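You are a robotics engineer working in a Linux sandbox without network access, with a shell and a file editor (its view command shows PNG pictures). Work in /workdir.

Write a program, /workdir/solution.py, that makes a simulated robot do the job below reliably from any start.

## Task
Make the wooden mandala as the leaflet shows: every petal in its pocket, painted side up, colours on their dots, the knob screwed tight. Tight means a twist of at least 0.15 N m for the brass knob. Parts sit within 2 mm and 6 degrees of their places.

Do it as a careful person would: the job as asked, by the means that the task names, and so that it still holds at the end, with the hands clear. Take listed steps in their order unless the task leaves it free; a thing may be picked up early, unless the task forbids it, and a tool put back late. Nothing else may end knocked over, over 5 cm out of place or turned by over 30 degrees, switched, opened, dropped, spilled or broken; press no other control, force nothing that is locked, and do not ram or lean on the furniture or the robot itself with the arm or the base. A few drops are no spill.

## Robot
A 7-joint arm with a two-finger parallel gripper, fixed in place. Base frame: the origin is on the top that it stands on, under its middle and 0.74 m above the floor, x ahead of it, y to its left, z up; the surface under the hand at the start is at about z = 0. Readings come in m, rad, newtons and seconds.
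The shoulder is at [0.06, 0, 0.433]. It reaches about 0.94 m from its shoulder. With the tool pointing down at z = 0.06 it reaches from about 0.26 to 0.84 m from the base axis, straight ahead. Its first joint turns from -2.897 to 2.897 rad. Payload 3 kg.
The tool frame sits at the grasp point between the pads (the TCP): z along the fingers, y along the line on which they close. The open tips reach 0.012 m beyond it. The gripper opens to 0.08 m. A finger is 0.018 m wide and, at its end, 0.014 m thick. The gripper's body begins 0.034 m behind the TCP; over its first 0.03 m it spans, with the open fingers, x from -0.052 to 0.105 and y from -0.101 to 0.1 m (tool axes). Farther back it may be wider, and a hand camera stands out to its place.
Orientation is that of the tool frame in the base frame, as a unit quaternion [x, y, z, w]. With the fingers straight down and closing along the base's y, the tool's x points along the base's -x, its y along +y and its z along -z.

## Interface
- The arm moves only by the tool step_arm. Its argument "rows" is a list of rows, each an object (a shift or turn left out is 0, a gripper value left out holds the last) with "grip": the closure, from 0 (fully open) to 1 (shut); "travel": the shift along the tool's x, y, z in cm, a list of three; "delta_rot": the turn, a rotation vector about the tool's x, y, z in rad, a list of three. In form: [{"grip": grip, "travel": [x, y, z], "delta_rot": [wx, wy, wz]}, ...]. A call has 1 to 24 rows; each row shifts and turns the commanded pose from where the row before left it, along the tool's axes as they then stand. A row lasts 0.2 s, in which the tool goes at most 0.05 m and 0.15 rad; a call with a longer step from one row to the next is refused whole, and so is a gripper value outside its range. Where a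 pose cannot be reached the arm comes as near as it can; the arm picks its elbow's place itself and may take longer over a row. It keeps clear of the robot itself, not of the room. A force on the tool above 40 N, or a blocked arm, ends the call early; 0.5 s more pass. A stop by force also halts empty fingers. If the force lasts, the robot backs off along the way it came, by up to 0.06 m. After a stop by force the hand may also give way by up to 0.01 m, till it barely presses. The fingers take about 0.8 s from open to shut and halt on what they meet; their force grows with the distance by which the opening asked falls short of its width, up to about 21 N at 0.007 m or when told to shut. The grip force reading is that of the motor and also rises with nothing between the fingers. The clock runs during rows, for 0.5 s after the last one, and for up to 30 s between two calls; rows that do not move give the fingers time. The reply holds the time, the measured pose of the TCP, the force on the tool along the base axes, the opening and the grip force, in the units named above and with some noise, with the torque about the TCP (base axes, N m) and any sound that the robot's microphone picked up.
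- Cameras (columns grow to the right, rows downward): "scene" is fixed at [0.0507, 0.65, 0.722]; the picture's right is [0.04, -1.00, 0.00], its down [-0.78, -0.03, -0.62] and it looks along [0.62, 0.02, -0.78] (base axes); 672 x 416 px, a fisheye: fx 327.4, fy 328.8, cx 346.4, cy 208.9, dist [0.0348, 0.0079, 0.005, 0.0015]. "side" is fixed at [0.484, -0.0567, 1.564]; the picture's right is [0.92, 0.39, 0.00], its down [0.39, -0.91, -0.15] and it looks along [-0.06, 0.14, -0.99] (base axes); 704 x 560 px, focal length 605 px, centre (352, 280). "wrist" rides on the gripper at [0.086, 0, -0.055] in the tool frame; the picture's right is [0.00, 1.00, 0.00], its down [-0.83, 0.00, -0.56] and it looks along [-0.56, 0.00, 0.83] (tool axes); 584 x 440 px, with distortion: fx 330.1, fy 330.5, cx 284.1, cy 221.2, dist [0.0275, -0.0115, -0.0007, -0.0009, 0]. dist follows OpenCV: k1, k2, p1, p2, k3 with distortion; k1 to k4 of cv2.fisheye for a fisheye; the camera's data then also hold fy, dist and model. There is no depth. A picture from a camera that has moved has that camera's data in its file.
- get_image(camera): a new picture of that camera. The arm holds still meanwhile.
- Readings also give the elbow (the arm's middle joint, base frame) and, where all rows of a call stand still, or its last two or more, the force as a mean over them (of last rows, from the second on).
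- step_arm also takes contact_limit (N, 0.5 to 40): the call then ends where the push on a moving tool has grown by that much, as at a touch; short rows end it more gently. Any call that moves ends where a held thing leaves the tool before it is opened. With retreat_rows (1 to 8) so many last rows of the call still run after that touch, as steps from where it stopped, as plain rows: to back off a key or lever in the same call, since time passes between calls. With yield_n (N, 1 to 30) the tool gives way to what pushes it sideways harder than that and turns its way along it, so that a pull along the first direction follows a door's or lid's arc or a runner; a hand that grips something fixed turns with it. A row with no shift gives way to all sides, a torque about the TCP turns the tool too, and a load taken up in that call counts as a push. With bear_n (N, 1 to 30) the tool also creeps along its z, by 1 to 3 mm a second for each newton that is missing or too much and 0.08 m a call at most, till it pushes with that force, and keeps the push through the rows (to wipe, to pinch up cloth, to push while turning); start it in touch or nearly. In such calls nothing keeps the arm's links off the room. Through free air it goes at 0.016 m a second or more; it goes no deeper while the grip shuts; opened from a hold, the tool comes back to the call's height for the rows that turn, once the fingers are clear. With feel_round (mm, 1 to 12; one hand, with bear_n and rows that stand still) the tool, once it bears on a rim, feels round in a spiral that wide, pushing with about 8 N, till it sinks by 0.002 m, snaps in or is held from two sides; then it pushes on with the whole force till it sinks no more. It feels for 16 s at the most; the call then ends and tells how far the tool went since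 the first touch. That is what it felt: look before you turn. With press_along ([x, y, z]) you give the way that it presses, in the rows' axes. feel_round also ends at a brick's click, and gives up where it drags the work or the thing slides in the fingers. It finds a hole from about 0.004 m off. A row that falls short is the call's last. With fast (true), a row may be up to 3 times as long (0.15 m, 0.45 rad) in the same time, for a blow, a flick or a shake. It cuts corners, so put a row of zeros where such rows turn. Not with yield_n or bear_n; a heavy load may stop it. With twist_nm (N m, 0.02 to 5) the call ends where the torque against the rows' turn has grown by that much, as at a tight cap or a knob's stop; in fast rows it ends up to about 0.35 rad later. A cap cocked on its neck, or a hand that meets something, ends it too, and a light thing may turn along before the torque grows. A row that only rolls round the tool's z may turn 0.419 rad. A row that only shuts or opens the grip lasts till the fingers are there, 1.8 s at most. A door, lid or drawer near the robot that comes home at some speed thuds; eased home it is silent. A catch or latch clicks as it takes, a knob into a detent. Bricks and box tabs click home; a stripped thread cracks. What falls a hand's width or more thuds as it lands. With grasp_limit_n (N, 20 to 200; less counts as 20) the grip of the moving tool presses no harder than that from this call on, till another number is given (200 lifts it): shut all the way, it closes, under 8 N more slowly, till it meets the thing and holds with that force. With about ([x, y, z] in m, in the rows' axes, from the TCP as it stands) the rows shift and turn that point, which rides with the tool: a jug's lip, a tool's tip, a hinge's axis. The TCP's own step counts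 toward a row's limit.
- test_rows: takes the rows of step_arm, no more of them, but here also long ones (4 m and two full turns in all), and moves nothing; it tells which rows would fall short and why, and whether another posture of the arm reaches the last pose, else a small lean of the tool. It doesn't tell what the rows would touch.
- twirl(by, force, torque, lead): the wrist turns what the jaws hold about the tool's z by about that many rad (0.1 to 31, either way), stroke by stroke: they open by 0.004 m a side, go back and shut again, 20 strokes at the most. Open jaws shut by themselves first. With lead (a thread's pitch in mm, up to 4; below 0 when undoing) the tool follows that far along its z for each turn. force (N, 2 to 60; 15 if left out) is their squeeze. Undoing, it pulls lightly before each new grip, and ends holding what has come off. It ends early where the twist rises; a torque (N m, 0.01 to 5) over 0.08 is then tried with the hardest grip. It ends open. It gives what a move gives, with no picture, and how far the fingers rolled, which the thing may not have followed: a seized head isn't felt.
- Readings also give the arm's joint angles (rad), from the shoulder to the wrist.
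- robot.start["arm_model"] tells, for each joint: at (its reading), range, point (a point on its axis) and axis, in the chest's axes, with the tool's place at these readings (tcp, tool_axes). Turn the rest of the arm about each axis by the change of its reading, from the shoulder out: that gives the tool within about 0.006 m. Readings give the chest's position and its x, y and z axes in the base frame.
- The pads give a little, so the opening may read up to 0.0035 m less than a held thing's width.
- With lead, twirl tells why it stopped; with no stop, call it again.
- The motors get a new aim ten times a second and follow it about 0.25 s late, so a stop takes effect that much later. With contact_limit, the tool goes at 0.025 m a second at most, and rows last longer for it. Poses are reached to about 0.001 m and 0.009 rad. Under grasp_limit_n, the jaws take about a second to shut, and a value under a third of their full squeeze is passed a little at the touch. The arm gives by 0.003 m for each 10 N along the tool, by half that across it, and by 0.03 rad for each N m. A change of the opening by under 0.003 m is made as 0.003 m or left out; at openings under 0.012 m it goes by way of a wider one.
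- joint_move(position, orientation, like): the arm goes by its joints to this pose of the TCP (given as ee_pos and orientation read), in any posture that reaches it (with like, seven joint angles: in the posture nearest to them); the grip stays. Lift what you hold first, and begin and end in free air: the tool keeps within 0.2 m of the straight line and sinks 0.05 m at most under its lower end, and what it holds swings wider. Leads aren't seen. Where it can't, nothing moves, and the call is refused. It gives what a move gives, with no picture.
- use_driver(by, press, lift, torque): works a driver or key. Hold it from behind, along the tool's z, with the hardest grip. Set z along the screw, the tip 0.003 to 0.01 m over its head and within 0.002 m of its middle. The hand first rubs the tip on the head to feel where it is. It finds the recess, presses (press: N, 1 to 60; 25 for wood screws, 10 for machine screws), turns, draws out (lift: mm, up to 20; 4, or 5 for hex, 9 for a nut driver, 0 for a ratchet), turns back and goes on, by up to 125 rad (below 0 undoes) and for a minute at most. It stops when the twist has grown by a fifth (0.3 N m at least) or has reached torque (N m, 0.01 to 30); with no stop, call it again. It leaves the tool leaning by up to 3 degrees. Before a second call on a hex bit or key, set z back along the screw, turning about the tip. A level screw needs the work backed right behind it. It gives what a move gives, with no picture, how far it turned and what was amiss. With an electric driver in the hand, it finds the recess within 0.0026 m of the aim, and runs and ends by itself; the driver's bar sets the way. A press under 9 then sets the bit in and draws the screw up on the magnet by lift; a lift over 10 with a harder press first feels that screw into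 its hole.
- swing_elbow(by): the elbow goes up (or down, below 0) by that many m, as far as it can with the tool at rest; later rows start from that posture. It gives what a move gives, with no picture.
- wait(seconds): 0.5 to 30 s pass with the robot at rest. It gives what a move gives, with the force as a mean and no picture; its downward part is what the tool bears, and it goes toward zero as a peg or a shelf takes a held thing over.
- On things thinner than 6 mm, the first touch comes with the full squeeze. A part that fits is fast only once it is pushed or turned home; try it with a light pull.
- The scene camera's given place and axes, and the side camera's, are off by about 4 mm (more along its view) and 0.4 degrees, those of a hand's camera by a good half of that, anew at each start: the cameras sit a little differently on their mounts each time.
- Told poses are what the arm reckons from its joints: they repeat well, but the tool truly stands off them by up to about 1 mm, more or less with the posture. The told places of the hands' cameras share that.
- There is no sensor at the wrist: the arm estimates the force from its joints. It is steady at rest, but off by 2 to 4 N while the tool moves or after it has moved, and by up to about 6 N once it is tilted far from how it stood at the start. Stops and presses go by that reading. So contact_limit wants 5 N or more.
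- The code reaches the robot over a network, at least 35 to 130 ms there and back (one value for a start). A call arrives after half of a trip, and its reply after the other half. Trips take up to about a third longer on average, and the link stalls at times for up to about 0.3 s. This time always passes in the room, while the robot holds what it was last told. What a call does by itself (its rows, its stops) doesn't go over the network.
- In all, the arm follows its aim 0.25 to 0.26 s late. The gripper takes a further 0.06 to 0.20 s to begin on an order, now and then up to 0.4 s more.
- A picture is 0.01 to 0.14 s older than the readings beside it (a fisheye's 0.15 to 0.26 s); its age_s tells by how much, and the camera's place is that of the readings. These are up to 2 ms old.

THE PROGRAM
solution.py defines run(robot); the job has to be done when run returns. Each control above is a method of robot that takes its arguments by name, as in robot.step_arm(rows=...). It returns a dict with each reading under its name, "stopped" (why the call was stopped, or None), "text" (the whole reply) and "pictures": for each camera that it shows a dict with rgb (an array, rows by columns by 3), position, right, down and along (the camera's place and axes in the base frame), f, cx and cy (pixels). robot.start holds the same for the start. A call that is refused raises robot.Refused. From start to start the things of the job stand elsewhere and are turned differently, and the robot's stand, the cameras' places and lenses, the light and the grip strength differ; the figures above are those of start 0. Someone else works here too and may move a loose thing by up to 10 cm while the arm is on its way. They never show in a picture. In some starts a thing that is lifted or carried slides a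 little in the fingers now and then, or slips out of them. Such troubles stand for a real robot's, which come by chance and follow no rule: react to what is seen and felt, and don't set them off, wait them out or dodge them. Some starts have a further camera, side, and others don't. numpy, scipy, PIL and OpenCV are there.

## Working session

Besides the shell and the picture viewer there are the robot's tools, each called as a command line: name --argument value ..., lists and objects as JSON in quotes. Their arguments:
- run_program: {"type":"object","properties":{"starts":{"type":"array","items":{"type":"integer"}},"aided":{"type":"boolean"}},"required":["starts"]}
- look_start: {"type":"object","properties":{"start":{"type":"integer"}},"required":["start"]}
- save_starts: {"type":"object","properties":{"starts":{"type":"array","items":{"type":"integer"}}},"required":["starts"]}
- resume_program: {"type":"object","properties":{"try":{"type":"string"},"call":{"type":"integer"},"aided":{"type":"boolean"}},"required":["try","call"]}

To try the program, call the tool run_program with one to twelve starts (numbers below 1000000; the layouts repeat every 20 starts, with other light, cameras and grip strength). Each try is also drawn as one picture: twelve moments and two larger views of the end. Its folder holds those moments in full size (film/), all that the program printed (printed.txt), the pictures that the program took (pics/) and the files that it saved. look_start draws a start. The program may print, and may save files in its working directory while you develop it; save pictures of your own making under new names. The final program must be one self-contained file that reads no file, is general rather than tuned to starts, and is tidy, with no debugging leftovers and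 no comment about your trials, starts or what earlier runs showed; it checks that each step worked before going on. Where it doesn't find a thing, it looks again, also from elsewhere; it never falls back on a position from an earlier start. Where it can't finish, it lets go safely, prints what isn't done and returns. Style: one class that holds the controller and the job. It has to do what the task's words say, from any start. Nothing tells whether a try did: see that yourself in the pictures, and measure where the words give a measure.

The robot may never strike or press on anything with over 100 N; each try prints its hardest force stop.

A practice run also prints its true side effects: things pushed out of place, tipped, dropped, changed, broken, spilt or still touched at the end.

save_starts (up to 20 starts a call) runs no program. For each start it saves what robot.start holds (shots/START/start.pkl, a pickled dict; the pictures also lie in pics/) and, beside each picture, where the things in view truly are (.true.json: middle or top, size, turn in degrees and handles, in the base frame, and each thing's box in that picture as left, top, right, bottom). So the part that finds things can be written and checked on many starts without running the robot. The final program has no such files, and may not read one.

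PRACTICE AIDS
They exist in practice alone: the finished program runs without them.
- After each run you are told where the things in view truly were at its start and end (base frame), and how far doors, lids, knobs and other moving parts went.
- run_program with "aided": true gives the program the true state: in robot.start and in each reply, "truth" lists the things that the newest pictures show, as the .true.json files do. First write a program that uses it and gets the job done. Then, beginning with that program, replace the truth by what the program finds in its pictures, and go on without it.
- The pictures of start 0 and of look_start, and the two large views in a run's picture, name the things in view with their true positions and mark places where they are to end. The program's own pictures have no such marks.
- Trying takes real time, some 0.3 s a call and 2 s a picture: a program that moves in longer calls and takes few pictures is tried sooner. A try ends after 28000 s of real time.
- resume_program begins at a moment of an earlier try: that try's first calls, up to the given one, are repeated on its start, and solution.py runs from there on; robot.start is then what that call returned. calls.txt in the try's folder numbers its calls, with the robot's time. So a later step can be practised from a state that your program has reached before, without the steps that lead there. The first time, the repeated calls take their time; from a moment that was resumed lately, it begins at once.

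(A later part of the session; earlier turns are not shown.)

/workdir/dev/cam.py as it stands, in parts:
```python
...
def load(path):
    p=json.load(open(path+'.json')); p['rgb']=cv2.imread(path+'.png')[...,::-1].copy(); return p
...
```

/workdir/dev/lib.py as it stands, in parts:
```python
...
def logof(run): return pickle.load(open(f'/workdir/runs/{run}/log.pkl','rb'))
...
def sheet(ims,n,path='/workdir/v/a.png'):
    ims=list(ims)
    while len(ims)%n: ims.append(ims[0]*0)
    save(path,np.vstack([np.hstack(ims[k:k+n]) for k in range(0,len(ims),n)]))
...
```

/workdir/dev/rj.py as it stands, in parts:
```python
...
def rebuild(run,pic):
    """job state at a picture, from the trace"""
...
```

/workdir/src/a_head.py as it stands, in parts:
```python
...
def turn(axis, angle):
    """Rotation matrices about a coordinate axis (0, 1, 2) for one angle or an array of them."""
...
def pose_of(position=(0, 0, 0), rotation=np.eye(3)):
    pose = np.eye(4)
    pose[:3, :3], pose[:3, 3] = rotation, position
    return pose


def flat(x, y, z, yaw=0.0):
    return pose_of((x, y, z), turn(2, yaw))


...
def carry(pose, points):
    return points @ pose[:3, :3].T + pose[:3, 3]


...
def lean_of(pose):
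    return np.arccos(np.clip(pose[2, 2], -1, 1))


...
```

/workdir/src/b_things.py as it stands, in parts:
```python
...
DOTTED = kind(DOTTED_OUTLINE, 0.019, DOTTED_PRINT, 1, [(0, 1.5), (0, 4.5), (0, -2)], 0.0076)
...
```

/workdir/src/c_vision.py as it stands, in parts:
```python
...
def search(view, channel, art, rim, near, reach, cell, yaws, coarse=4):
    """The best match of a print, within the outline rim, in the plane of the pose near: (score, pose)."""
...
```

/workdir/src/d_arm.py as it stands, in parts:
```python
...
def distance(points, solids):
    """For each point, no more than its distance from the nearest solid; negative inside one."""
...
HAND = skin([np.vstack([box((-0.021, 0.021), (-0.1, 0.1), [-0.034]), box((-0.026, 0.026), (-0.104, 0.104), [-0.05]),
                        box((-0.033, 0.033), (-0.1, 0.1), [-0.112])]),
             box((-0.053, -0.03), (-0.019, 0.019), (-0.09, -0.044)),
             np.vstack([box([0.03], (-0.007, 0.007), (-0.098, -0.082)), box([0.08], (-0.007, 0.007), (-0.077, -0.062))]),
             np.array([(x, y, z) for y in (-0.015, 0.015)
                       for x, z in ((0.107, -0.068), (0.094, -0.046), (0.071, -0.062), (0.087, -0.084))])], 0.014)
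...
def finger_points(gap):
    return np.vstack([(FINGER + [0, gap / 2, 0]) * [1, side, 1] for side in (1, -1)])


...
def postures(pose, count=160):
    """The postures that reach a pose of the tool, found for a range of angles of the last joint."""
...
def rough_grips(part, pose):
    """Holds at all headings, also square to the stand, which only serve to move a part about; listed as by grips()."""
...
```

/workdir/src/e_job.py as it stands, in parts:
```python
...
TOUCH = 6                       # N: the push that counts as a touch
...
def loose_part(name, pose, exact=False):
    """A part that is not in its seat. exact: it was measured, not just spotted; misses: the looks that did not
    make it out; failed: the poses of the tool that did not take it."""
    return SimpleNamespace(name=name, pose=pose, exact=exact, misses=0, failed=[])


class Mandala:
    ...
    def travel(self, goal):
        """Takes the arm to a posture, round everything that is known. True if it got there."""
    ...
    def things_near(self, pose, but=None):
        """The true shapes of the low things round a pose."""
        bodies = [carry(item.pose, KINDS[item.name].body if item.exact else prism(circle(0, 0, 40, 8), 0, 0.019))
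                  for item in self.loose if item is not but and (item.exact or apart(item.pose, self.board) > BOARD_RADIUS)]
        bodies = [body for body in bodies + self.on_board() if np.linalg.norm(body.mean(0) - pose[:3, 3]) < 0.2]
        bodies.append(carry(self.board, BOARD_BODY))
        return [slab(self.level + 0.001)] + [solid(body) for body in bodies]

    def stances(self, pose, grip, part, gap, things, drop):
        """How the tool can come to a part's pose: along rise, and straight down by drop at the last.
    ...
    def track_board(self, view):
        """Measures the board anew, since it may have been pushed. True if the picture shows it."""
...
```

```bash
cd /workdir; cat > dev/f.sh <<'EOF'
#!/bin/bash
sed -n "$2,$3p" /workdir/runs/$1/trace.txt | sed 's/  */ /g; s/cpu.*//; s/stopped in row/row/; s/the force on the tool changed by as much as was aske.*/TOUCH/; s/{name=//g; s/ exact=True//g; s/ misses=/ m/g; s/ rise=.*//' | grep -v "^ fit \|travel.*True\|look_at\|track_board.*True\|^ pic \|< study = None.*False\|< relay\|< turn_over\|> turn_over\|> locate" | cut -c1-${W:-150}
EOF
chmod +x dev/f.sh; dev/f.sh 040_start504 790 975 | head -60
```

```text
 - note_parts view disc False = None knob*(70,-294) disc*(225,-411) disc(79,-487) disc(212,-420) 
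 > study disc pose=<79.1 -486.6 -0.0 y0.0 l0.0> exact=False m1} @643.8
 < locate = disc pose=<225.1 -411.2 17.4 y-18.6 l38.6> m1} 
 > relay disc pose=<225.1 -411.2 17.4 y-18.6 l38.6> m1} @653.6
 - note_parts view disc False = None knob*(70,-294) disc(217,-425) disc(79,-487) 
 > study disc pose=<79.1 -486.6 -0.0 y0.0 l0.0> exact=False m2} @657.0
 - note_parts view disc False = None knob*(70,-294) disc(217,-425) disc(79,-487) 
 > study disc pose=<79.1 -486.6 -0.0 y0.0 l0.0> exact=False m3} @671.7
 - note_stray view view disc = disc pose=<224.8 -411.1 17.3 y-18.6 l38.7> m3} 
 - note_parts view disc True = None knob*(70,-294) disc*(225,-411) disc(79,-487) disc(212,-420) 
 - note_stray view view disc = None 
 - note_parts view disc True = None knob*(70,-294) disc*(225,-411) disc(77,-497) disc(217,-422) 
 > study disc pose=<216.9 -422.2 -0.0 y0.0 l0.0> exact=False m1} @692.7
 body 1 1.00 [ 217.7 -420.3 7.9] <214.3 -425.0 9.4 y144.8 l104.3>
 body 2 1.00 [ 222.3 -414.7 21.9] <224.7 -412.0 17.2 y-9.1 l37.2>
 < study = None disc pose=<225.2 -411.4 18.1 y6.0 l38.5> m1} 
 < locate = disc pose=<225.2 -411.4 18.1 y6.0 l38.5> m0} 
 > relay disc pose=<225.2 -411.4 18.1 y6.0 l38.5> m0} @700.6
 > pick_up disc pose=<225.2 -411.4 18.1 y6.0 l38.5> m0} {cost=2.777 grip=<0.0 0.0 6.0 y-141.5 l132.9> width=0.05845 opening=0.07145 pose=<-57.8 -358.5
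 - confirm disc pose=<225.0 -411.0 17.3 y6.0 l38.6> m0} view = True 
 shut 0.0558 25.2
 < pick_up = True <-4.2 -0.2 4.4 y-131.8 l132.9> 
 > put_down <-57.8 -358.5 20.1 y-39.0 l38.5> @715.5
 < put_down = True 
 - note_parts view disc False = None knob*(70,-294) disc*(225,-411) disc(77,-497) disc*(-62,-359) 
 < locate = disc pose=<-61.6 -359.5 -0.0 y20.4 l0.0> m0} 
 - next_step disc pose=<-61.6 -359.5 -0.0 y20.4 l0.0> m0} = {cost=0.4486 grip=<0.0 0.0 14.5 y128.6 l180.0> width=0.05813 opening=0.07113 pose=<319.9 -
 > pick_up disc pose=<-61.6 -359.5 -0.0 y20.4 l0.0> m0} {cost=0.4486 grip=<0.0 0.0 14.5 y128.6 l180.0> width=0.05813 opening=0.07113 pose=<319.9 -301.
 - confirm disc pose=<-61.6 -359.6 -0.0 y20.4 l0.0> m0} view = True 
 shut 0.0565 25.0
 < pick_up = True <0.1 0.0 14.1 y128.7 l179.9> 
 > insert {cost=0.4486 grip=<0.0 0.0 14.5 y128.6 l180.0> width=0.05813 opening=0.07113 pose=<319.9 -301.4 36.0 y77.2 l0.0>
 - track_held view = True <-0.2 0.2 14.3 y129.1 l179.8> world <320.2 -300.9 88.0 y76.8 l0.3> 
 - close_in <320.5 -301.7 72.2 y-153.6 l179.8> = True [ 0.19 0.37 -0.57 -3.58 -3.94 0.54] 
 < insert = True 
 > verify disc pose=<0.0 0.0 36.0 y12.9 l0.0> filled=False} @761.5
 - sits disc pose=<0.0 0.0 36.0 y12.9 l0.0> filled=True} view = True 
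 < verify = True 
< fit = True 
> fit knob @761.5
 < locate = knob pose=<70.2 -294.0 -0.0 y0.1 l0.0> m0} 
 - next_step knob pose=<70.2 -294.0 -0.0 y0.1 l0.0> m0} = {cost=1.087 grip=<0.0 0.0 13.8 y67.5 l180.0> width=0.028 opening=0.041 pose=<320.1 -301.3 47
 > pick_up knob pose=<70.2 -294.0 -0.0 y0.1 l0.0> m0} {cost=1.087 grip=<0.0 0.0 13.8 y67.5 l180.0> width=0.028 opening=0.041 pose=<320.1 -301.3 47.7 y
 - confirm knob pose=<70.2 -293.7 -0.0 y0.0 l0.0> m0} view = True 
 shut 0.0272 24.8
 < pick_up = True <-0.7 0.0 13.8 y67.7 l180.0> 
 > insert {cost=1.087 grip=<0.0 0.0 13.8 y67.5 l180.0> width=0.028 opening=0.041 pose=<320.1 -301.3 47.7 y122.2 l0.0>
 shut 0.0 18.8
 DROP knob r 0.002 [([-0.0, -1.0, 64.0], 0)]
 - travel [-0.842 0.381 -0.008 2.673 0.036 0.089 -1.056] = False 
 < insert = False 
```

```bash
cd /workdir; dev/f.sh 040_start504 976 1200 | head -60; cd dev;  python - <<'EOF'
exec(open('lib.py').read())
L=logof('040_start504')
last=None
for i,(n,rd,pic,t) in enumerate(L):
    t=(t['things'] if isinstance(t,dict) else t) or []
    z={x['name']:(np.round(x['centre'],3).tolist(),x['tilt']) for x in t if x['name'].split()[0] in('yellow','green')}
    if i>76 and z and z!=last: print(i,n,z); last=z
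EOF
```

```text
 - note_stray view view knob = None 
 - note_parts view knob True = None disc*(225,-411) disc(77,-497) knob(342,-313) knob(177,-367) 
 > study knob pose=<342.4 -312.8 -0.0 y0.0 l0.0> exact=False m1} @787.0
 body 1 1.00 [ 320.7 -300.6 58. ] <320.2 -301.0 66.5 y-0.4 l175.3>
 body 2 1.00 [ 320.1 -301.4 64.7] <320.4 -301.6 56.2 y-2.4 l3.0>
 < study = None knob pose=<320.4 -301.6 56.2 y-2.4 l3.0> m1} 
 < locate = knob pose=<320.4 -301.6 56.2 y-2.4 l3.0> m0} 
 > relay knob pose=<320.4 -301.6 56.2 y-2.4 l3.0> m0} @795.1
 > pick_up knob pose=<320.4 -301.6 56.2 y-2.4 l3.0> m0} {cost=1.045 grip=<0.3 -0.2 13.9 y142.5 l177.0> width=0.02767 opening=0.04067 pose=<102.3 -319.
 - confirm knob pose=<320.4 -301.5 56.2 y-2.4 l3.0> m0} view = True 
 shut 0.0266 24.7
 < pick_up = True <-0.3 0.0 13.7 y142.6 l176.9> 
 > put_down <102.3 -319.2 2.0 y-2.4 l0.0> @827.5
 posture off [-0. 0. -0.04 -0. -0.18 0. 0.14] [-1.31 0.49 -0.09 2.81 -0. -0.13 -0.7 ]
 call 567 step_arm [0.1026, -0.3195, 0.0156] F [-3.0, -0.2, 1.2] [0.05, -0.5, 0.26] gap 0.0264 24.1 row 6: TOUCH
 < put_down = True 
 - note_parts view knob False = None disc*(225,-411) disc(77,-497) knob(177,-367) knob*(102,-320) 
 < locate = knob pose=<102.1 -320.2 -0.0 y0.1 l0.0> m0} 
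 - next_step knob pose=<102.1 -320.2 -0.0 y0.1 l0.0> m0} = {cost=0.6704 grip=<0.0 0.0 13.8 y112.5 l180.0> width=0.028 opening=0.041 pose=<320.5 -301.6
 > pick_up knob pose=<102.1 -320.2 -0.0 y0.1 l0.0> m0} {cost=0.6704 grip=<0.0 0.0 13.8 y112.5 l180.0> width=0.028 opening=0.041 pose=<320.5 -301.6 47.
 - confirm knob pose=<101.9 -319.9 -0.0 y0.1 l0.0> m0} view = True 
 shut 0.027 25.3
 < pick_up = True <0.2 0.0 13.1 y112.3 l179.8> 
 > insert {cost=0.6704 grip=<0.0 0.0 13.8 y112.5 l180.0> width=0.028 opening=0.041 pose=<320.5 -301.6 47.9 y32.2 l0.0>
 - track_held view = True <0.5 -0.4 13.3 y112.3 l179.8> world <319.6 -301.4 100.7 y32.2 l0.4> 
 - track_board view = False <320.5 -301.6 -0.1 y-12.8 l0.0> 
 > regain_board @854.8
 < regain_board = view 
 - track_held view = True <0.3 -0.2 13.2 y112.3 l179.8> world <317.6 -299.9 100.8 y28.9 l0.2> 
 - close_in <318.6 -299.4 71.2 y141.3 l179.9> = True [-0.22 0.04 0.43 1.89 1.23 1.08] 
 call 600 step_arm [0.3181, -0.299, 0.0692] F [-3.7, 2.3, 1.3] [-0.02, -0.39, 0.11] gap 0.027 25.0 row 4: TOUCH
 call 601 step_arm [0.3181, -0.299, 0.0691] F [-4.1, 2.0, 1.4] [-0.08, -0.54, 0.1] gap 0.027 25.2 row 3: TOUCH
 - feel_to <318.4 -300.1 61.8 y141.4 l179.8> 0.001 = False 
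 < insert = True 
 > screw_down knob pose=<0.0 0.0 48.0 y0.0 l0.0> filled=False} @875.8
 shut 0.027 25.0
 shut 0.0266 19.4
 shut 0.0269 18.4
 shut 0.0274 19.5
 shut 0.0275 19.1
 shut 0.0272 18.9
 shut 0.0269 18.9
 shut 0.0266 19.6
 shut 0.0272 20.1
 shut 0.0274 19.3
 shut 0.0272 18.8
 shut 0.0269 18.1
 shut 0.0268 19.8
 shut 0.0271 18.9
 shut 0.0271 19.1
 call 664 twirl [0.3178, -0.2984, 0.0696] F [-2.2, 0.0, 0.6] [-0.1, -0.45, 0.07] gap 0.042 0.0 None ['mean force: [-2.29, 0.17, 0.08]', 'fingers rolle
 call 667 twirl [0.3177, -0.2987, 0.0637] F [-2.8, -1.7, -0.2] [0.19, -0.31, 0.14] gap 0.0426 0.1 the twist at the wrist rose to the torque asked for 
 shut 0.0274 25.3
 > verify knob pose=<0.0 0.0 48.0 y0.0 l0.0> filled=False} @1115.3
 - sits knob pose=<0.0 0.0 48.0 y0.0 l0.0> filled=True} view = True 
 < verify = True 
 < screw_down = True 
< fit = True 
77 421 {'yellow petal': ([0.222, -0.28, 0.025], 0), 'green petal': ([0.277, -0.211, 0.025], 0)}
119 573 {'yellow petal': ([0.218, -0.269, 0.03], 12), 'green petal': ([0.274, -0.207, 0.03], 17)}
124 662 {'yellow petal': ([0.218, -0.269, 0.029], 10), 'green petal': ([0.275, -0.207, 0.03], 16)}
126 668 {'yellow petal': ([0.218, -0.269, 0.029], 10), 'green petal': ([0.275, -0.206, 0.03], 16)}
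```

```bash
cd /workdir/dev;  python - <<'EOF'
exec(open('lib.py').read())
L=logof('040_start504')
for i in range(108,121):
    n,rd,pic,t=L[i]
    t=(t['things'] if isinstance(t,dict) else t) or []
    print(i,n,np.round(rd['ee_pos'],3),{x['name'][:6]:(np.round(x['centre'],3).tolist(),x['tilt']) for x in t if x['name'].split()[0] in('yellow','green','brass','scalloped')})
EOF
grep -n "" ../runs/040_start504/calls.txt | sed -n 560,576p | cut -c1-200; grep -n "pic 11[5-9]" -A1 ../runs/040_start504/trace.txt | cut -c1-150; grep -n "travel" ../runs/040_start504/trace.txt | tail -12 | cut -c1-120
```

```text
108 501 [ 0.223 -0.414  0.075] {'yellow': ([0.222, -0.28, 0.025], 0), 'green ': ([0.277, -0.211, 0.025], 0), 'scallo': ([0.222, -0.414, 0.022], 39), 'brass ': ([0.07, -0.294, 0.009], 0)}
109 515 [-0.05  -0.364  0.114] {'yellow': ([0.222, -0.28, 0.025], 0), 'green ': ([0.277, -0.211, 0.025], 0), 'scallo': ([-0.062, -0.359, 0.006], 0), 'brass ': ([0.07, -0.294, 0.009], 0)}
110 518 [-0.061 -0.36   0.067] {'yellow': ([0.222, -0.28, 0.025], 0), 'green ': ([0.277, -0.211, 0.025], 0), 'scallo': ([-0.062, -0.359, 0.006], 0), 'brass ': ([0.07, -0.294, 0.009], 0)}
111 525 [ 0.32  -0.301  0.102] {'yellow': ([0.222, -0.28, 0.025], 0), 'green ': ([0.277, -0.211, 0.025], 0), 'scallo': ([0.319, -0.302, 0.094], 0), 'brass ': ([0.07, -0.294, 0.009], 0)}
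112 535 [ 0.321 -0.301  0.102] {'yellow': ([0.222, -0.28, 0.025], 0), 'green ': ([0.277, -0.211, 0.025], 0), 'scallo': ([0.32, -0.302, 0.042], 0), 'brass ': ([0.07, -0.294, 0.009], 0)}
113 538 [ 0.07  -0.294  0.066] {'yellow': ([0.222, -0.28, 0.025], 0), 'green ': ([0.277, -0.211, 0.025], 0), 'scallo': ([0.32, -0.302, 0.042], 0), 'brass ': ([0.07, -0.294, 0.009], 0)}
114 547 [ 0.319 -0.303  0.113] {'yellow': ([0.222, -0.28, 0.025], 0), 'green ': ([0.277, -0.211, 0.025], 0), 'scallo': ([0.32, -0.302, 0.042], 0), 'brass ': ([0.32, -0.302, 0.064], 0)}
115 551 [ 0.328 -0.308  0.114] {'yellow': ([0.222, -0.28, 0.025], 0), 'green ': ([0.277, -0.211, 0.025], 0), 'scallo': ([0.32, -0.302, 0.042], 0), 'brass ': ([0.32, -0.302, 0.064], 0)}
116 553 [ 0.324 -0.333  0.122] {'yellow': ([0.222, -0.28, 0.025], 0), 'green ': ([0.277, -0.211, 0.025], 0), 'scallo': ([0.32, -0.302, 0.042], 0), 'brass ': ([0.32, -0.302, 0.064], 0)}
117 555 [ 0.334 -0.288  0.122] {'yellow': ([0.222, -0.28, 0.025], 0), 'green ': ([0.277, -0.211, 0.025], 0), 'scallo': ([0.32, -0.302, 0.042], 0), 'brass ': ([0.32, -0.302, 0.064], 0)}
118 558 [ 0.32  -0.302  0.122] {'yellow': ([0.222, -0.28, 0.025], 0), 'green ': ([0.277, -0.211, 0.025], 0), 'scallo': ([0.32, -0.302, 0.042], 0), 'brass ': ([0.32, -0.302, 0.064], 0)}
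119 573 [ 0.107 -0.328  0.114] {'yellow': ([0.218, -0.269, 0.03], 12), 'green ': ([0.274, -0.207, 0.03], 17), 'scallo': ([0.317, -0.3, 0.042], 0), 'brass ': ([0.101, -0.32, 0.009], 0)}
120 576 [ 0.102 -0.321  0.066] {'yellow': ([0.218, -0.269, 0.03], 12), 'green ': ([0.274, -0.207, 0.03], 17), 'scallo': ([0.317, -0.3, 0.042], 0), 'brass ': ([0.101, -0.32, 0.009], 0)}
560:560 822.8 s step_arm
561:561 823.6 s step_arm
562:562 824.9 s step_arm
563:563 826.2 s step_arm
564:564 827.5 s step_arm
565:565 829.0 s joint_move
566:566 832.3 s step_arm
567:567 834.0 s step_arm
568:568 834.9 s step_arm
569:569 836.1 s step_arm
570:570 837.4 s step_arm
571:571 838.7 s step_arm
572:572 840.3 s joint_move
573:573 840.4 s get_image
574:574 843.8 s step_arm
575:575 845.5 s joint_move
576:576 845.6 s get_image
974:        pic 115 call 551
975-    - look_at [ 0.319 -0.303  0.01 ] 0.19 = view  cpu 0.1
--
985:          pic 116 call 553
986-      - look_at [ 0.342 -0.313  0.012] 0.2 0.5 [1.845 1.345 2.345 0.845 2.845] = view  cpu 0.1
--
989:          pic 117 call 555
990-      - look_at [ 0.342 -0.313  0.012] 0.2 0.5 [4.045 3.545 4.545 3.045 5.045] = view  cpu 0.1
--
998:          pic 118 call 558
999-            fit knob 0.93 <320.4 -301.5 56.2 y-2.4 l3.0> [-0.   0.1 -0.  -0.   0.   0. ]
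--
1012:        pic 119 call 573
1013-    - look_at [ 0.102 -0.319  0.01 ] 0.19 = view  cpu 0.2
959:    - travel [-1.261  0.561 -0.     2.581  2.007  0.    -1.308] = True  cpu 0.0
970:    - travel [-0.842  0.381 -0.008  2.673  0.036  0.089 -1.056] = False  cpu 0.1
973:      - travel [-0.811  0.422 -0.026  2.463 -0.154  0.545 -0.17 ] = True  cpu 0.0
984:        - travel [-0.956  0.384  0.04   2.598 -0.074  0.161 -1.691] = True  cpu 0.0
988:        - travel [-0.792  0.348 -0.011  2.687  0.025  0.105  0.41 ] = True  cpu 0.0
997:        - travel [-0.863  0.35   0.002  2.681 -0.007  0.111 -0.155] = True  cpu 0.0
1005:        - travel [-1.314  0.493 -0.088  2.813 -0.001 -0.127 -0.695] = True  cpu 0.0
1011:      - travel [-1.321  0.315 -0.085  2.704 -0.193  0.409 -0.17 ] = True  cpu 0.0
1020:    - travel [-1.44   0.523  0.     2.816  0.    -0.197 -0.263] = True  cpu 0.0
1028:    - travel [-0.869  0.381  0.006  2.672 -0.021  0.089 -0.227] = True  cpu 0.0
1034:        - travel [-0.709  0.373 -0.065  2.173 -0.127  1.18  -0.17 ] = True  cpu 0.3
1039:    - travel [-0.854  0.376 -0.003  2.679  0.011  0.09  -0.191] = True  cpu 0.2
```

```bash
cd /workdir; W=170 dev/f.sh 040_start510 754 990 | grep -v "note_parts\|> study" | head -48; cd dev; python - <<'EOF'
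exec(open('lib.py').read())
import re
T=open('/workdir/runs/040_start510/trace.txt').read().split('\n')
print([int(l.split()[1]) for l in T[754:990] if l.strip().startswith('pic')])
EOF
```

```text
 DROP disc r 0.007 [([13.0, -19.0, 54.0], 27)]
 - travel [-0.861 0.421 0.001 2.66 -0.003 0.061 -0.407] = False 
 < insert = False 
 - note_stray view view disc = None 
 - note_stray view view disc = None 
 - note_stray view view disc = disc pose=<331.2 -317.0 48.6 y-8.2 l27.4> m3} 
 < locate = disc pose=<331.2 -317.0 48.6 y-8.2 l27.4> m2} 
 > relay disc pose=<331.2 -317.0 48.6 y-8.2 l27.4> m2} @670.7
 > pick_up disc pose=<331.2 -317.0 48.6 y-8.2 l27.4> m2} {cost=1.546 grip=<-0.0 0.0 6.0 y-114.4 l152.6> width=0.05764 opening=0.07064 pose=<560.4 -206.8 15.3 y-53.2 l27.4
 - confirm disc pose=<331.1 -317.0 48.7 y-8.2 l27.4> m2} view = True 
 shut 0.0353 28.5
 call 476 step_arm [0.3325, -0.3187, 0.0921] F [-1.7, 0.5, -1.2] [0.05, -0.35, -0.09] gap 0.0116 29.2 row 3: the held thing left the tool; the commanded pose is ['stopped
 < pick_up = False 
 posture off [ 0.01 0. -0.05 -0. -0.15 0. 0.12] [-0.23 0.51 -0.47 2.72 0.07 -0.22 -2.27]
 - track_board view = False <319.9 -301.1 -0.2 y-12.9 l0.1> 
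 - note_stray view view disc = None 
 - note_stray view view disc = None 
 posture off [ 0.05 -0. -0.08 0.01 -0.18 -0. 0.15] [-0.7 0.27 -0.04 2.76 0.46 -0.19 -3.29]
 - note_stray view view disc = None 
 > survey disc @754.4
 - note_stray view view disc = None 
 - note_stray view view disc = None 
 < survey = None 
 > survey disc @770.9
 - note_stray view view disc = None 
 < survey = None 
 < locate = None 
< fit = False 
> fit disc @776.6
[86, 87, 88, 89, 90, 91, 92, 93, 94, 95, 96, 97, 98, 99, 100, 101, 102, 103, 104, 105, 106, 107, 108, 109, 110, 111, 112, 113, 114, 115, 116, 117, 118, 119, 120, 121]
```

```bash
cd /workdir; sed -n 800,900p runs/040_start510/trace.txt | sed 's/  */ /g; s/cpu.*//' | grep "track_board\|note_parts\|pic " | cut -c1-140 | head -30; cd dev; python - <<'EOF'
exec(open('lib.py').read())
L=logof('040_start510')
sheet([cv2.resize(np.asarray(L[i][2]['rgb']),None,fx=.75,fy=.75) for i in (86,96,98,103,110,118)],3)
EOF
```

```text
 pic 92 call 460
 pic 93 call 462
 pic 94 call 464
 pic 95 call 466
 pic 96 call 468
 - track_board view = True <319.9 -301.1 -0.2 y-12.9 l0.1> 
 - note_parts view disc True = None knob*(84,-405) dotted(10,-134) disc*(331,-317) 
 pic 97 call 471
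 pic 98 call 480
 - track_board view = False <319.9 -301.1 -0.2 y-12.9 l0.1> 
 - note_parts view disc True = None knob*(84,-405) dotted(10,-134) disc(332,-319) 
 pic 99 call 482
 pic 100 call 484
 pic 101 call 486
 pic 102 call 488
 pic 103 call 490
 - track_board view = True <326.7 -305.6 -0.0 y-13.0 l0.1> 
 - note_parts view disc True = None knob*(84,-405) dotted(10,-134) disc(332,-319) 
 pic 104 call 492
 pic 105 call 494
 pic 106 call 496
 pic 107 call 498
 pic 108 call 500
 - track_board view = True <326.7 -305.3 0.1 y-13.0 l0.1> 
```

View /workdir/v/a.png

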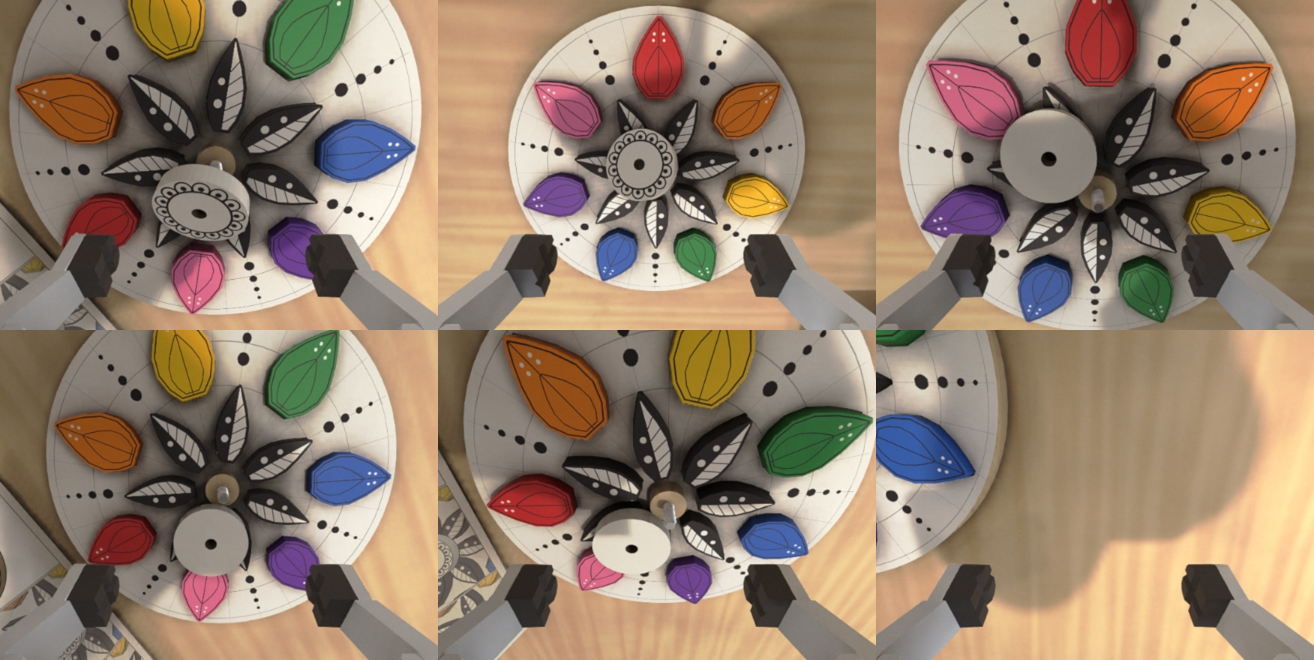

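```bash
cd /workdir; g(){ W=230 dev/f.sh 040_start$1 $2 $3 | grep "DROP\|< locate\|> relay\|> pick_up\|< pick_up\|shut\|call \|< insert\|< verify\|< fit\|confirm.*False\|next_step.*None\|put_down <" | sed 's/> pick_up.*{cost/> pick_up {cost/; s/dotted pose=//; s/opening.*//' | cut -c1-120; }; echo 515; g 515 776 1560 | head -64
```

```text
515
 DROP dotted r 0.043 [([-50.0, 1.0, 31.0], 38)]
 < insert = False 
 < locate = <249.3 70.2 26.9 y178.6 l158.5> m0} 
 > relay <249.3 70.2 26.9 y178.6 l158.5> m0} @666.8
 < locate = <250.1 75.8 22.1 y-177.8 l37.4> m1} 
 > relay <250.1 75.8 22.1 y-177.8 l37.4> m1} @670.7
 < locate = <250.7 68.6 27.2 y6.6 l157.5> m2} 
 > relay <250.7 68.6 27.2 y6.6 l157.5> m2} @690.5
 < locate = <599.1 -247.2 0.0 y-159.2 l0.0> m0} 
 > pick_up {cost=3.427 grip=<1.5 0.0 22.6 y180.0 l138.7> width=0.023 
 shut 0.0218 23.5
 < pick_up = True <-13.6 0.0 18.2 y-179.8 l138.8> 
 call 474 joint_move [0.4663, -0.1567, 0.1052] F [-0.2, 1.5, -2.2] [-0.22, -0.06, 0.01] gap 0.0 17.7 the held thing left
 < insert = False 
 < locate = <558.1 -158.5 41.2 y96.8 l173.2> m0} 
 > relay <558.1 -158.5 41.2 y96.8 l173.2> m0} @735.5
 < locate = <555.7 -161.6 22.5 y104.9 l163.8> m1} 
 > relay <555.7 -161.6 22.5 y104.9 l163.8> m1} @751.6
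 < locate = <557.3 -161.5 22.8 y100.3 l161.7> m2} 
 > relay <557.3 -161.5 22.8 y100.3 l161.7> m2} @789.6
 < locate = <462.1 313.1 19.0 y-104.2 l180.0> m0} 
 > relay <462.1 313.1 19.0 y-104.2 l180.0> m0} @815.4
 > pick_up {cost=2.307 grip=<-3.1 -0.6 3.3 y-14.2 l8.6> width=0.02443 
 shut 0.0245 23.0
 < pick_up = True <3.4 1.3 -2.7 y14.4 l8.5> 
 > put_down <327.2 348.6 21.0 y-149.2 l180.0> @836.6
 < locate = <327.4 347.3 19.0 y-149.0 l180.0> m0} 
 > pick_up {cost=2.714 grip=<-0.0 -0.0 1.9 y-90.0 l49.8> width=0.0532 
 shut 0.0534 23.1
 < pick_up = True <1.9 0.0 -0.6 y90.0 l49.9> 
 > put_down <328.3 345.7 17.3 y-149.0 l97.5> @870.7
 < locate = <328.5 344.8 11.6 y-148.0 l90.0> m0} 
 > pick_up {cost=2.679 grip=<0.0 5.5 9.5 y89.5 l139.8> width=0.05325 
 shut 0.0534 23.0
 < pick_up = True <2.3 0.0 11.2 y89.5 l139.8> 
 > put_down <321.2 356.4 6.9 y-147.4 l7.5> @907.5
 < locate = <323.4 353.0 0.0 y-148.7 l0.0> m0} 
 > pick_up {cost=2.174 grip=<1.5 0.0 19.6 y-0.0 l180.0> width=0.023 
 shut 0.0224 22.9
 < pick_up = True <-1.5 0.0 19.5 y-0.0 l179.9> 
 < insert = True 
 < verify = True 
< fit = True 
 < locate = <251.1 74.9 20.3 y-177.7 l33.3> m1} 
 > relay <251.1 74.9 20.3 y-177.7 l33.3> m1} @947.3
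 < locate = <251.3 69.6 36.4 y-170.7 l164.8> m2} 
 > relay <251.3 69.6 36.4 y-170.7 l164.8> m2} @964.3
 < locate = <555.3 -161.1 21.6 y106.0 l168.0> m1} 
 > relay <555.3 -161.1 21.6 y106.0 l168.0> m1} @991.0
 < locate = <556.2 -160.3 19.0 y104.1 l180.0> m2} 
 > relay <556.2 -160.3 19.0 y104.1 l180.0> m2} @1007.2
 < locate = <538.9 -161.4 11.1 y94.9 l90.0> m2} 
 > relay <538.9 -161.4 11.1 y94.9 l90.0> m2} @1015.3
 < locate = None 
< fit = False 
 < locate = <251.3 74.9 21.2 y-177.7 l33.8> m1} 
```

```bash
cd /workdir/dev; export OMP_NUM_THREADS=1 OPENBLAS_NUM_THREADS=1; python - <<'EOF'
exec(open('lib.py').read())
import re
run='040_start515'
T=open(f'/workdir/runs/{run}/trace.txt').read().split('\n')
L=logof(run); pic=None; P=[]
for l in T:
    if l.strip().startswith('pic'): pic=int(l.split()[1])
    if '< locate' in l and ('<55' in l or '<25' in l): P.append(pic); print(pic,l.strip()[:100])
    if len(P)>7: break
for i in (P[1],P[4]):
    t=L[i][3]; t=t['things'] if isinstance(t,dict) else t
    print([(x['centre'],x['yaw'],x['tilt']) for x in t if 'dotted' in x['name'] and x['tilt']>3])
sheet([cv2.resize(np.asarray(L[i][2]['rgb']),None,fx=.75,fy=.75) for i in (P[0]-1,P[0],P[1],P[3]-1,P[3],P[4])],3)
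EOF
```

```text
62 < locate = {name=dotted pose=<259.8 520.0 0.0 y98.1 l0.0> exact=True misses=0}  cpu 0.0
88 < locate = {name=dotted pose=<250.1 75.8 22.1 y-177.8 l37.4> exact=True misses=1}  cpu 1.3
93 < locate = {name=dotted pose=<250.7 68.6 27.2 y6.6 l157.5> exact=True misses=2}  cpu 5.5
104 < locate = {name=dotted pose=<558.1 -158.5 41.2 y96.8 l173.2> exact=True misses=0}  cpu 3.3
107 < locate = {name=dotted pose=<555.7 -161.6 22.5 y104.9 l163.8> exact=True misses=1}  cpu 2.3
120 < locate = {name=dotted pose=<557.3 -161.5 22.8 y100.3 l161.7> exact=True misses=2}  cpu 5.8
140 < locate = {name=dotted pose=<251.1 74.9 20.3 y-177.7 l33.3> exact=True misses=1}  cpu 0.0
145 < locate = {name=dotted pose=<251.3 69.6 36.4 y-170.7 l164.8> exact=True misses=2}  cpu 4.4
[([0.462, 0.314, 0.01], -105.0, 180), ([0.252, 0.071, 0.031], -178.0, 38)]
[([0.462, 0.314, 0.01], -105.0, 180), ([0.558, -0.16, 0.011], 98.0, 176), ([0.252, 0.071, 0.031], -178.0, 38)]
```

View /workdir/v/a.png

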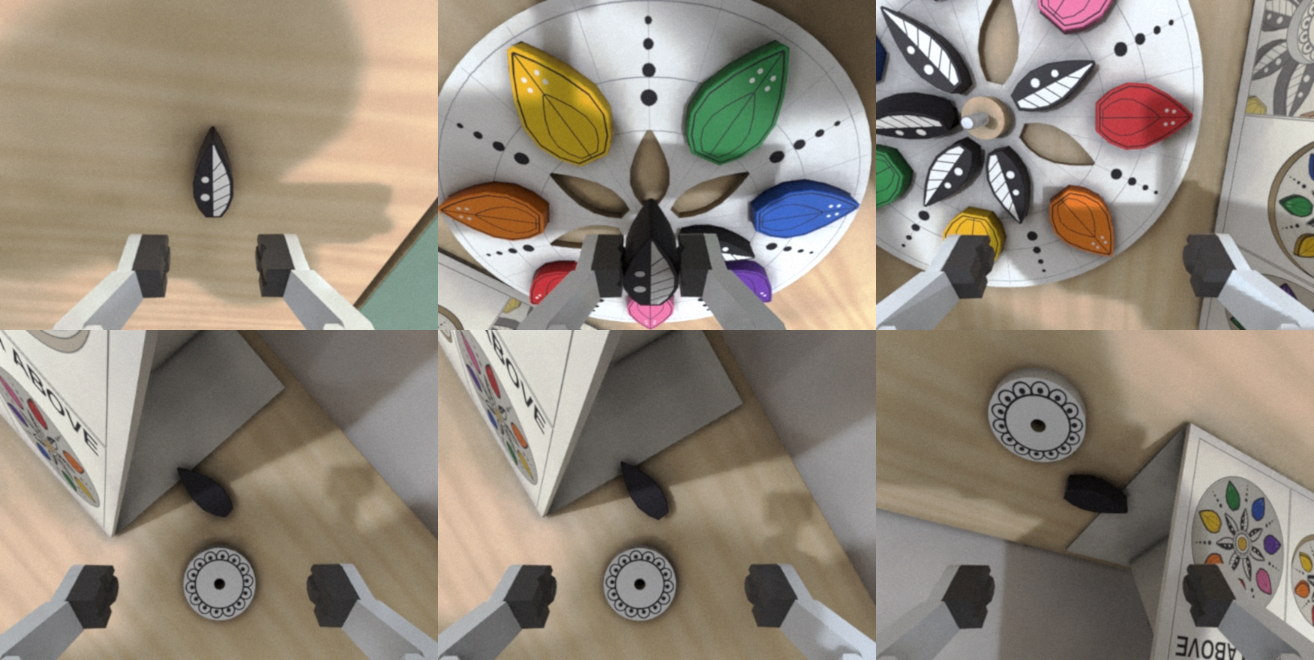

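```bash
cd /workdir/dev; export OMP_NUM_THREADS=1 OPENBLAS_NUM_THREADS=1; cat > x2.py <<'EOF'
from rj import *
from collections import Counter
j,view,t=rebuild('040_start515',107)
st=pickle.load(open('/workdir/runs/040_start515/state.pkl','rb')); j.table=st['table']; j.walls=st['walls']
pose=flat(.5562,-.1603,0,np.radians(-104.1))
pose=pose_of((.5562,-.1603,.019),turn(2,np.radians(104.1))@turn(0,np.pi))
item=loose_part('dotted',pose,True); j.loose=[item,loose_part('disc',flat(.519,-.225,0),True)]
print('in table frame',carry(np.linalg.inv(j.table),carry(pose,DOTTED.body))[:,:2].min(0),carry(np.linalg.inv(j.table),carry(pose,DOTTED.body))[:,:2].max(0))
things=j.things_near(pose,item); C=Counter()
for cost,grip,width in rough_grips(DOTTED,pose):
    tool=pose@grip; gap=width+.005
    tips=carry(tool,finger_points(gap)); hand=carry(tool,HAND)
    a=distance(tips,things).min(); b=distance(hand,j.walls).min(); c=distance(tips,j.walls).min(); d=distance(hand,things).min()
    ok=j.stances(pose,grip,DOTTED,gap,things,.003) is not None
    if b>-0.002 and a>0: print(round(cost,2),round(width,4),'tilt',round(np.pi-lean_of(tool),2),'tips-things %.4f hand-walls %.4f tips-walls %.4f hand-things %.4f'%(a,b,c,d),len(postures(tool)),ok)
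    C[(a>2e-4,b>.003,c>.003,d>.003)]+=1
print(C)
EOF
python x2.py | tail -30
```

```text
in table frame [ 0.2394 -0.2553] [ 0.2638 -0.2024]
2.31 0.023 tilt 0.57 tips-things 0.0015 hand-walls -0.0014 tips-walls 0.0033 hand-things 0.0045 38 False
2.61 0.023 tilt 0.57 tips-things 0.0015 hand-walls 0.0016 tips-walls 0.0063 hand-things 0.0045 38 False
3.06 0.023 tilt 0.57 tips-things 0.0065 hand-walls -0.0014 tips-walls 0.0033 hand-things 0.0095 38 False
3.36 0.023 tilt 0.57 tips-things 0.0065 hand-walls 0.0016 tips-walls 0.0063 hand-things 0.0095 38 False
12.98 0.0329 tilt 0.57 tips-things 0.0015 hand-walls 0.0001 tips-walls 0.0022 hand-things 0.0045 45 False
14.12 0.0329 tilt 0.57 tips-things 0.0065 hand-walls 0.0001 tips-walls 0.0022 hand-things 0.0095 46 False
2.61 0.025 tilt 0.57 tips-things 0.0015 hand-walls -0.0015 tips-walls 0.0048 hand-things 0.0045 41 False
2.79 0.025 tilt 0.57 tips-things 0.0015 hand-walls 0.0015 tips-walls 0.0078 hand-things 0.0045 41 False
3.6 0.025 tilt 0.57 tips-things 0.0015 hand-walls 0.0045 tips-walls 0.0108 hand-things 0.0045 41 False
3.52 0.025 tilt 0.57 tips-things 0.0065 hand-walls -0.0015 tips-walls 0.0048 hand-things 0.0095 42 False
3.68 0.025 tilt 0.57 tips-things 0.0065 hand-walls 0.0015 tips-walls 0.0078 hand-things 0.0095 41 False
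4.47 0.025 tilt 0.57 tips-things 0.0065 hand-walls 0.0045 tips-walls 0.0108 hand-things 0.0095 41 False
3.01 0.025 tilt 0.85 tips-things 0.0015 hand-walls -0.0019 tips-walls 0.0099 hand-things -0.0056 33 False
4.04 0.025 tilt 0.85 tips-things 0.0065 hand-walls -0.0019 tips-walls 0.0099 hand-things -0.0006 33 False
2.31 0.0244 tilt 0.57 tips-things 0.0015 hand-walls -0.0007 tips-walls 0.0061 hand-things 0.0045 41 False
2.8 0.0244 tilt 0.57 tips-things 0.0015 hand-walls 0.0023 tips-walls 0.0091 hand-things 0.0045 41 False
3.41 0.0244 tilt 0.57 tips-things 0.0015 hand-walls 0.0053 tips-walls 0.0121 hand-things 0.0045 41 False
3.06 0.0244 tilt 0.57 tips-things 0.0065 hand-walls -0.0007 tips-walls 0.0061 hand-things 0.0095 39 False
3.55 0.0244 tilt 0.57 tips-things 0.0065 hand-walls 0.0023 tips-walls 0.0091 hand-things 0.0095 41 False
4.16 0.0244 tilt 0.57 tips-things 0.0065 hand-walls 0.0053 tips-walls 0.0121 hand-things 0.0095 41 False
2.97 0.0244 tilt 0.85 tips-things 0.0015 hand-walls -0.0013 tips-walls 0.0112 hand-things -0.0042 34 False
3.91 0.0244 tilt 0.85 tips-things 0.0065 hand-walls -0.0013 tips-walls 0.0112 hand-things -0.0006 34 False
Counter({(np.True_, np.False_, np.False_, np.True_): 1497, (np.True_, np.False_, np.True_, np.True_): 118, (np.True_, np.False_, np.False_, np.False_): 29, (np.True_, np.False_, np.True_, np.False_): 12, (np.True_, np.True_, np.True_, np.True_): 4})
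```

```bash
cd /workdir; python - <<'EOF'
import glob,re,collections
picks=collections.Counter(); slips=[]
runs=[d for d in sorted(glob.glob('runs/0*')) if int(d[5:8])>=29]
import os
for d in runs:
    if not os.path.exists(d+'/trace.txt'): continue
    cur=None; n=0
    for l in open(d+'/trace.txt'):
        m=re.search(r'> pick_up \{name=(\w+) pose=<(\S+) (\S+) (\S+) y\S+ l(\S+)>.*grip=<(\S+) (\S+) (\S+) y\S+ l(\S+)> width=(\S+)',l)
        if m:
            nm=m[1] if m[1] in('dotted','disc','knob') else 'petal'; cur=(nm,float(m[5])<10 and float(m[4])<5,round(180-float(m[9])),(m[2],m[3]),m[10]); picks[cur[:2]+(cur[2] if cur[1] else -1,)]+=1
        if 'held thing left' in l and l.strip().startswith('call'):
            w=l.split(); slips.append((d[5:],w[1],w[2],cur,' '.join(w[3:6])))
print(len(runs))
for s in slips: print(s)
print(sorted(picks.items()))
EOF
```

```text
72
('029_start102', '206', 'step_arm', ('petal', True, 26, ('184.6', '-0.2'), '0.06114'), '[0.1838, 0.001, 0.0703]')
('029_start105', '78', 'joint_move', ('petal', True, 0, ('160.6', '381.2'), '0.0412'), '[0.1557, 0.3772, 0.0702]')
('029_start105', '212', 'step_arm', ('petal', True, 9, ('214.2', '624.7'), '0.0412'), '[0.2138, 0.631, 0.0714]')
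('029_start105', '377', 'step_arm', ('dotted', True, 0, ('175.9', '-193.5'), '0.05339'), '[0.176, -0.1932, 0.0653]')
('029_start113', '183', 'joint_move', ('petal', True, 0, ('395.7', '-247.6'), '0.0412'), '[0.2821, 0.2602, 0.0885]')
('029_start117', '371', 'joint_move', ('dotted', True, 0, ('-46.7', '-392.1'), '0.023'), '[0.0671, -0.3971, 0.0743]')
('029_start118', '109', 'joint_move', ('petal', True, 0, ('502.0', '234.6'), '0.0412'), '[0.4716, -0.0186, 0.0888]')
('032_start122', '403', 'step_arm', ('dotted', True, 0, ('690.8', '-257.5'), '0.023'), '[0.69, -0.2566, 0.0704]')
('034_start127', '188', 'joint_move', ('petal', True, 0, ('166.4', '-288.7'), '0.0412'), '[0.2506, -0.2061, 0.0876]')
('034_start127', '288', 'joint_move', ('dotted', True, 0, ('440.0', '337.9'), '0.023'), '[0.4495, 0.2888, 0.0731]')
('034_start132', '81', 'step_arm', ('petal', True, 0, ('112.9', '-578.2'), '0.0412'), '[0.1179, -0.5835, 0.0705]')
('034_start132', '154', 'step_arm', ('petal', False, 40, ('-222.1', '-292.5'), '0.05866'), '[-0.2289, -0.2882, 0.0196]')
('034_start132', '218', 'step_arm', ('petal', True, 26, ('309.2', '104.5'), '0.0412'), '[0.3032, 0.1003, 0.0747]')
('034_start132', '490', 'step_arm', ('knob', True, 0, ('-3.2', '-438.3'), '0.028'), '[-0.0034, -0.4377, 0.0647]')
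('034_start134', '119', 'step_arm', ('petal', True, 0, ('26.3', '366.1'), '0.0412'), '[0.395, 0.2699, 0.0587]')
('034_start134', '440', 'step_arm', ('knob', True, 0, ('354.3', '-13.3'), '0.028'), '[0.3554, -0.0137, 0.066]')
('034_start138', '187', 'step_arm', ('petal', True, 0, ('757.3', '163.2'), '0.04207'), '[0.755, 0.1593, 0.0706]')
('036_start200', '133', 'step_arm', ('petal', False, 42, ('618.5', '103.3'), '0.05928'), '[0.6215, 0.1063, 0.0668]')
('036_start209', '1734', 'step_arm', ('dotted', True, 0, ('368.8', '-29.2'), '0.023'), '[0.367, -0.0294, 0.0422]')
('036_start210', '193', 'joint_move', ('petal', True, 0, ('534.6', '-404.0'), '0.0412'), '[0.5413, -0.4018, 0.0706]')
('038_start228', '85', 'joint_move', ('petal', True, 0, ('231.1', '-34.5'), '0.04207'), '[0.262, -0.0224, 0.0678]')
('038_start228', '139', 'step_arm', ('petal', True, 9, ('501.5', '436.1'), '0.04207'), '[0.5045, 0.4407, 0.073]')
('038_start230', '130', 'step_arm', ('petal', True, 0, ('317.9', '-92.9'), '0.0412'), '[0.3112, -0.0931, 0.0714]')
('038_start231', '78', 'step_arm', ('petal', True, 26, ('100.4', '256.7'), '0.0412'), '[0.1007, 0.2627, 0.0738]')
('038_start232', '435', 'joint_move', ('dotted', True, 34, ('646.7', '-155.5'), '0.023'), '[0.5561, -0.1084, 0.1024]')
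('039_start302', '394', 'joint_move', ('dotted', True, 0, ('688.4', '-263.2'), '0.023'), '[0.5655, -0.1879, 0.0795]')
('039_start318', '279', 'joint_move', ('dotted', True, 17, ('239.0', '-248.0'), '0.023'), '[0.2378, -0.2474, 0.0734]')
('040_start502', '133', 'step_arm', ('petal', True, 0, ('549.7', '-98.9'), '0.0412'), '[0.5446, -0.1046, 0.0704]')
('040_start502', '822', 'joint_move', ('dotted', True, 0, ('607.1', '-255.0'), '0.023'), '[0.5861, -0.2545, 0.0725]')
('040_start510', '476', 'step_arm', ('disc', False, 27, ('331.2', '-317.0'), '0.05764'), '[0.3325, -0.3187, 0.0921]')
('040_start515', '205', 'step_arm', ('petal', True, 0, ('367.7', '348.7'), '0.04207'), '[0.3662, 0.3427, 0.0706]')
('040_start515', '375', 'joint_move', ('dotted', True, 41, ('125.2', '-197.3'), '0.023'), '[0.1955, -0.1846, 0.0766]')
('040_start515', '417', 'step_arm', ('dotted', False, 61, ('345.7', '344.3'), '0.05344'), '[0.3361, 0.3468, 0.0616]')
('040_start515', '474', 'joint_move', ('dotted', True, 41, ('599.1', '-247.2'), '0.023'), '[0.4663, -0.1567, 0.1052]')
('040_start517', '211', 'step_arm', ('petal', True, 0, ('403.9', '122.2'), '0.0412'), '[0.3964, 0.1191, 0.0707]')
('040_start517', '262', 'joint_move', ('dotted', False, 22, ('392.6', '-108.1'), '0.05549'), '[0.385, 0.1616, 0.0748]')
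('040_start517', '1097', 'step_arm', ('knob', True, 0, ('254.7', '-554.1'), '0.02824'), '[0.2549, -0.5541, 0.0647]')
[(('disc', False, -1), 32), (('disc', True, 0), 43), (('disc', True, 9), 6), (('disc', True, 17), 9), (('disc', True, 26), 2), (('dotted', False, -1), 161), (('dotted', True, 0), 516), (('dotted', True, 9), 31), (('dotted', True, 17), 49), (('dotted', True, 26), 9), (('dotted', True, 34), 10), (('dotted', True, 41), 27), (('dotted', True, 49), 4), (('knob', False, -1), 35), (('knob', True, 0), 64), (('knob', True, 9), 5), (('knob', True, 17), 3), (('petal', False, -1), 49), (('petal', True, 0), 381), (('petal', True, 9), 59), (('petal', True, 17), 26), (('petal', True, 26), 31), (('petal', True, 34), 10), (('petal', True, 41), 165), (('petal', True, 49), 15)]
```

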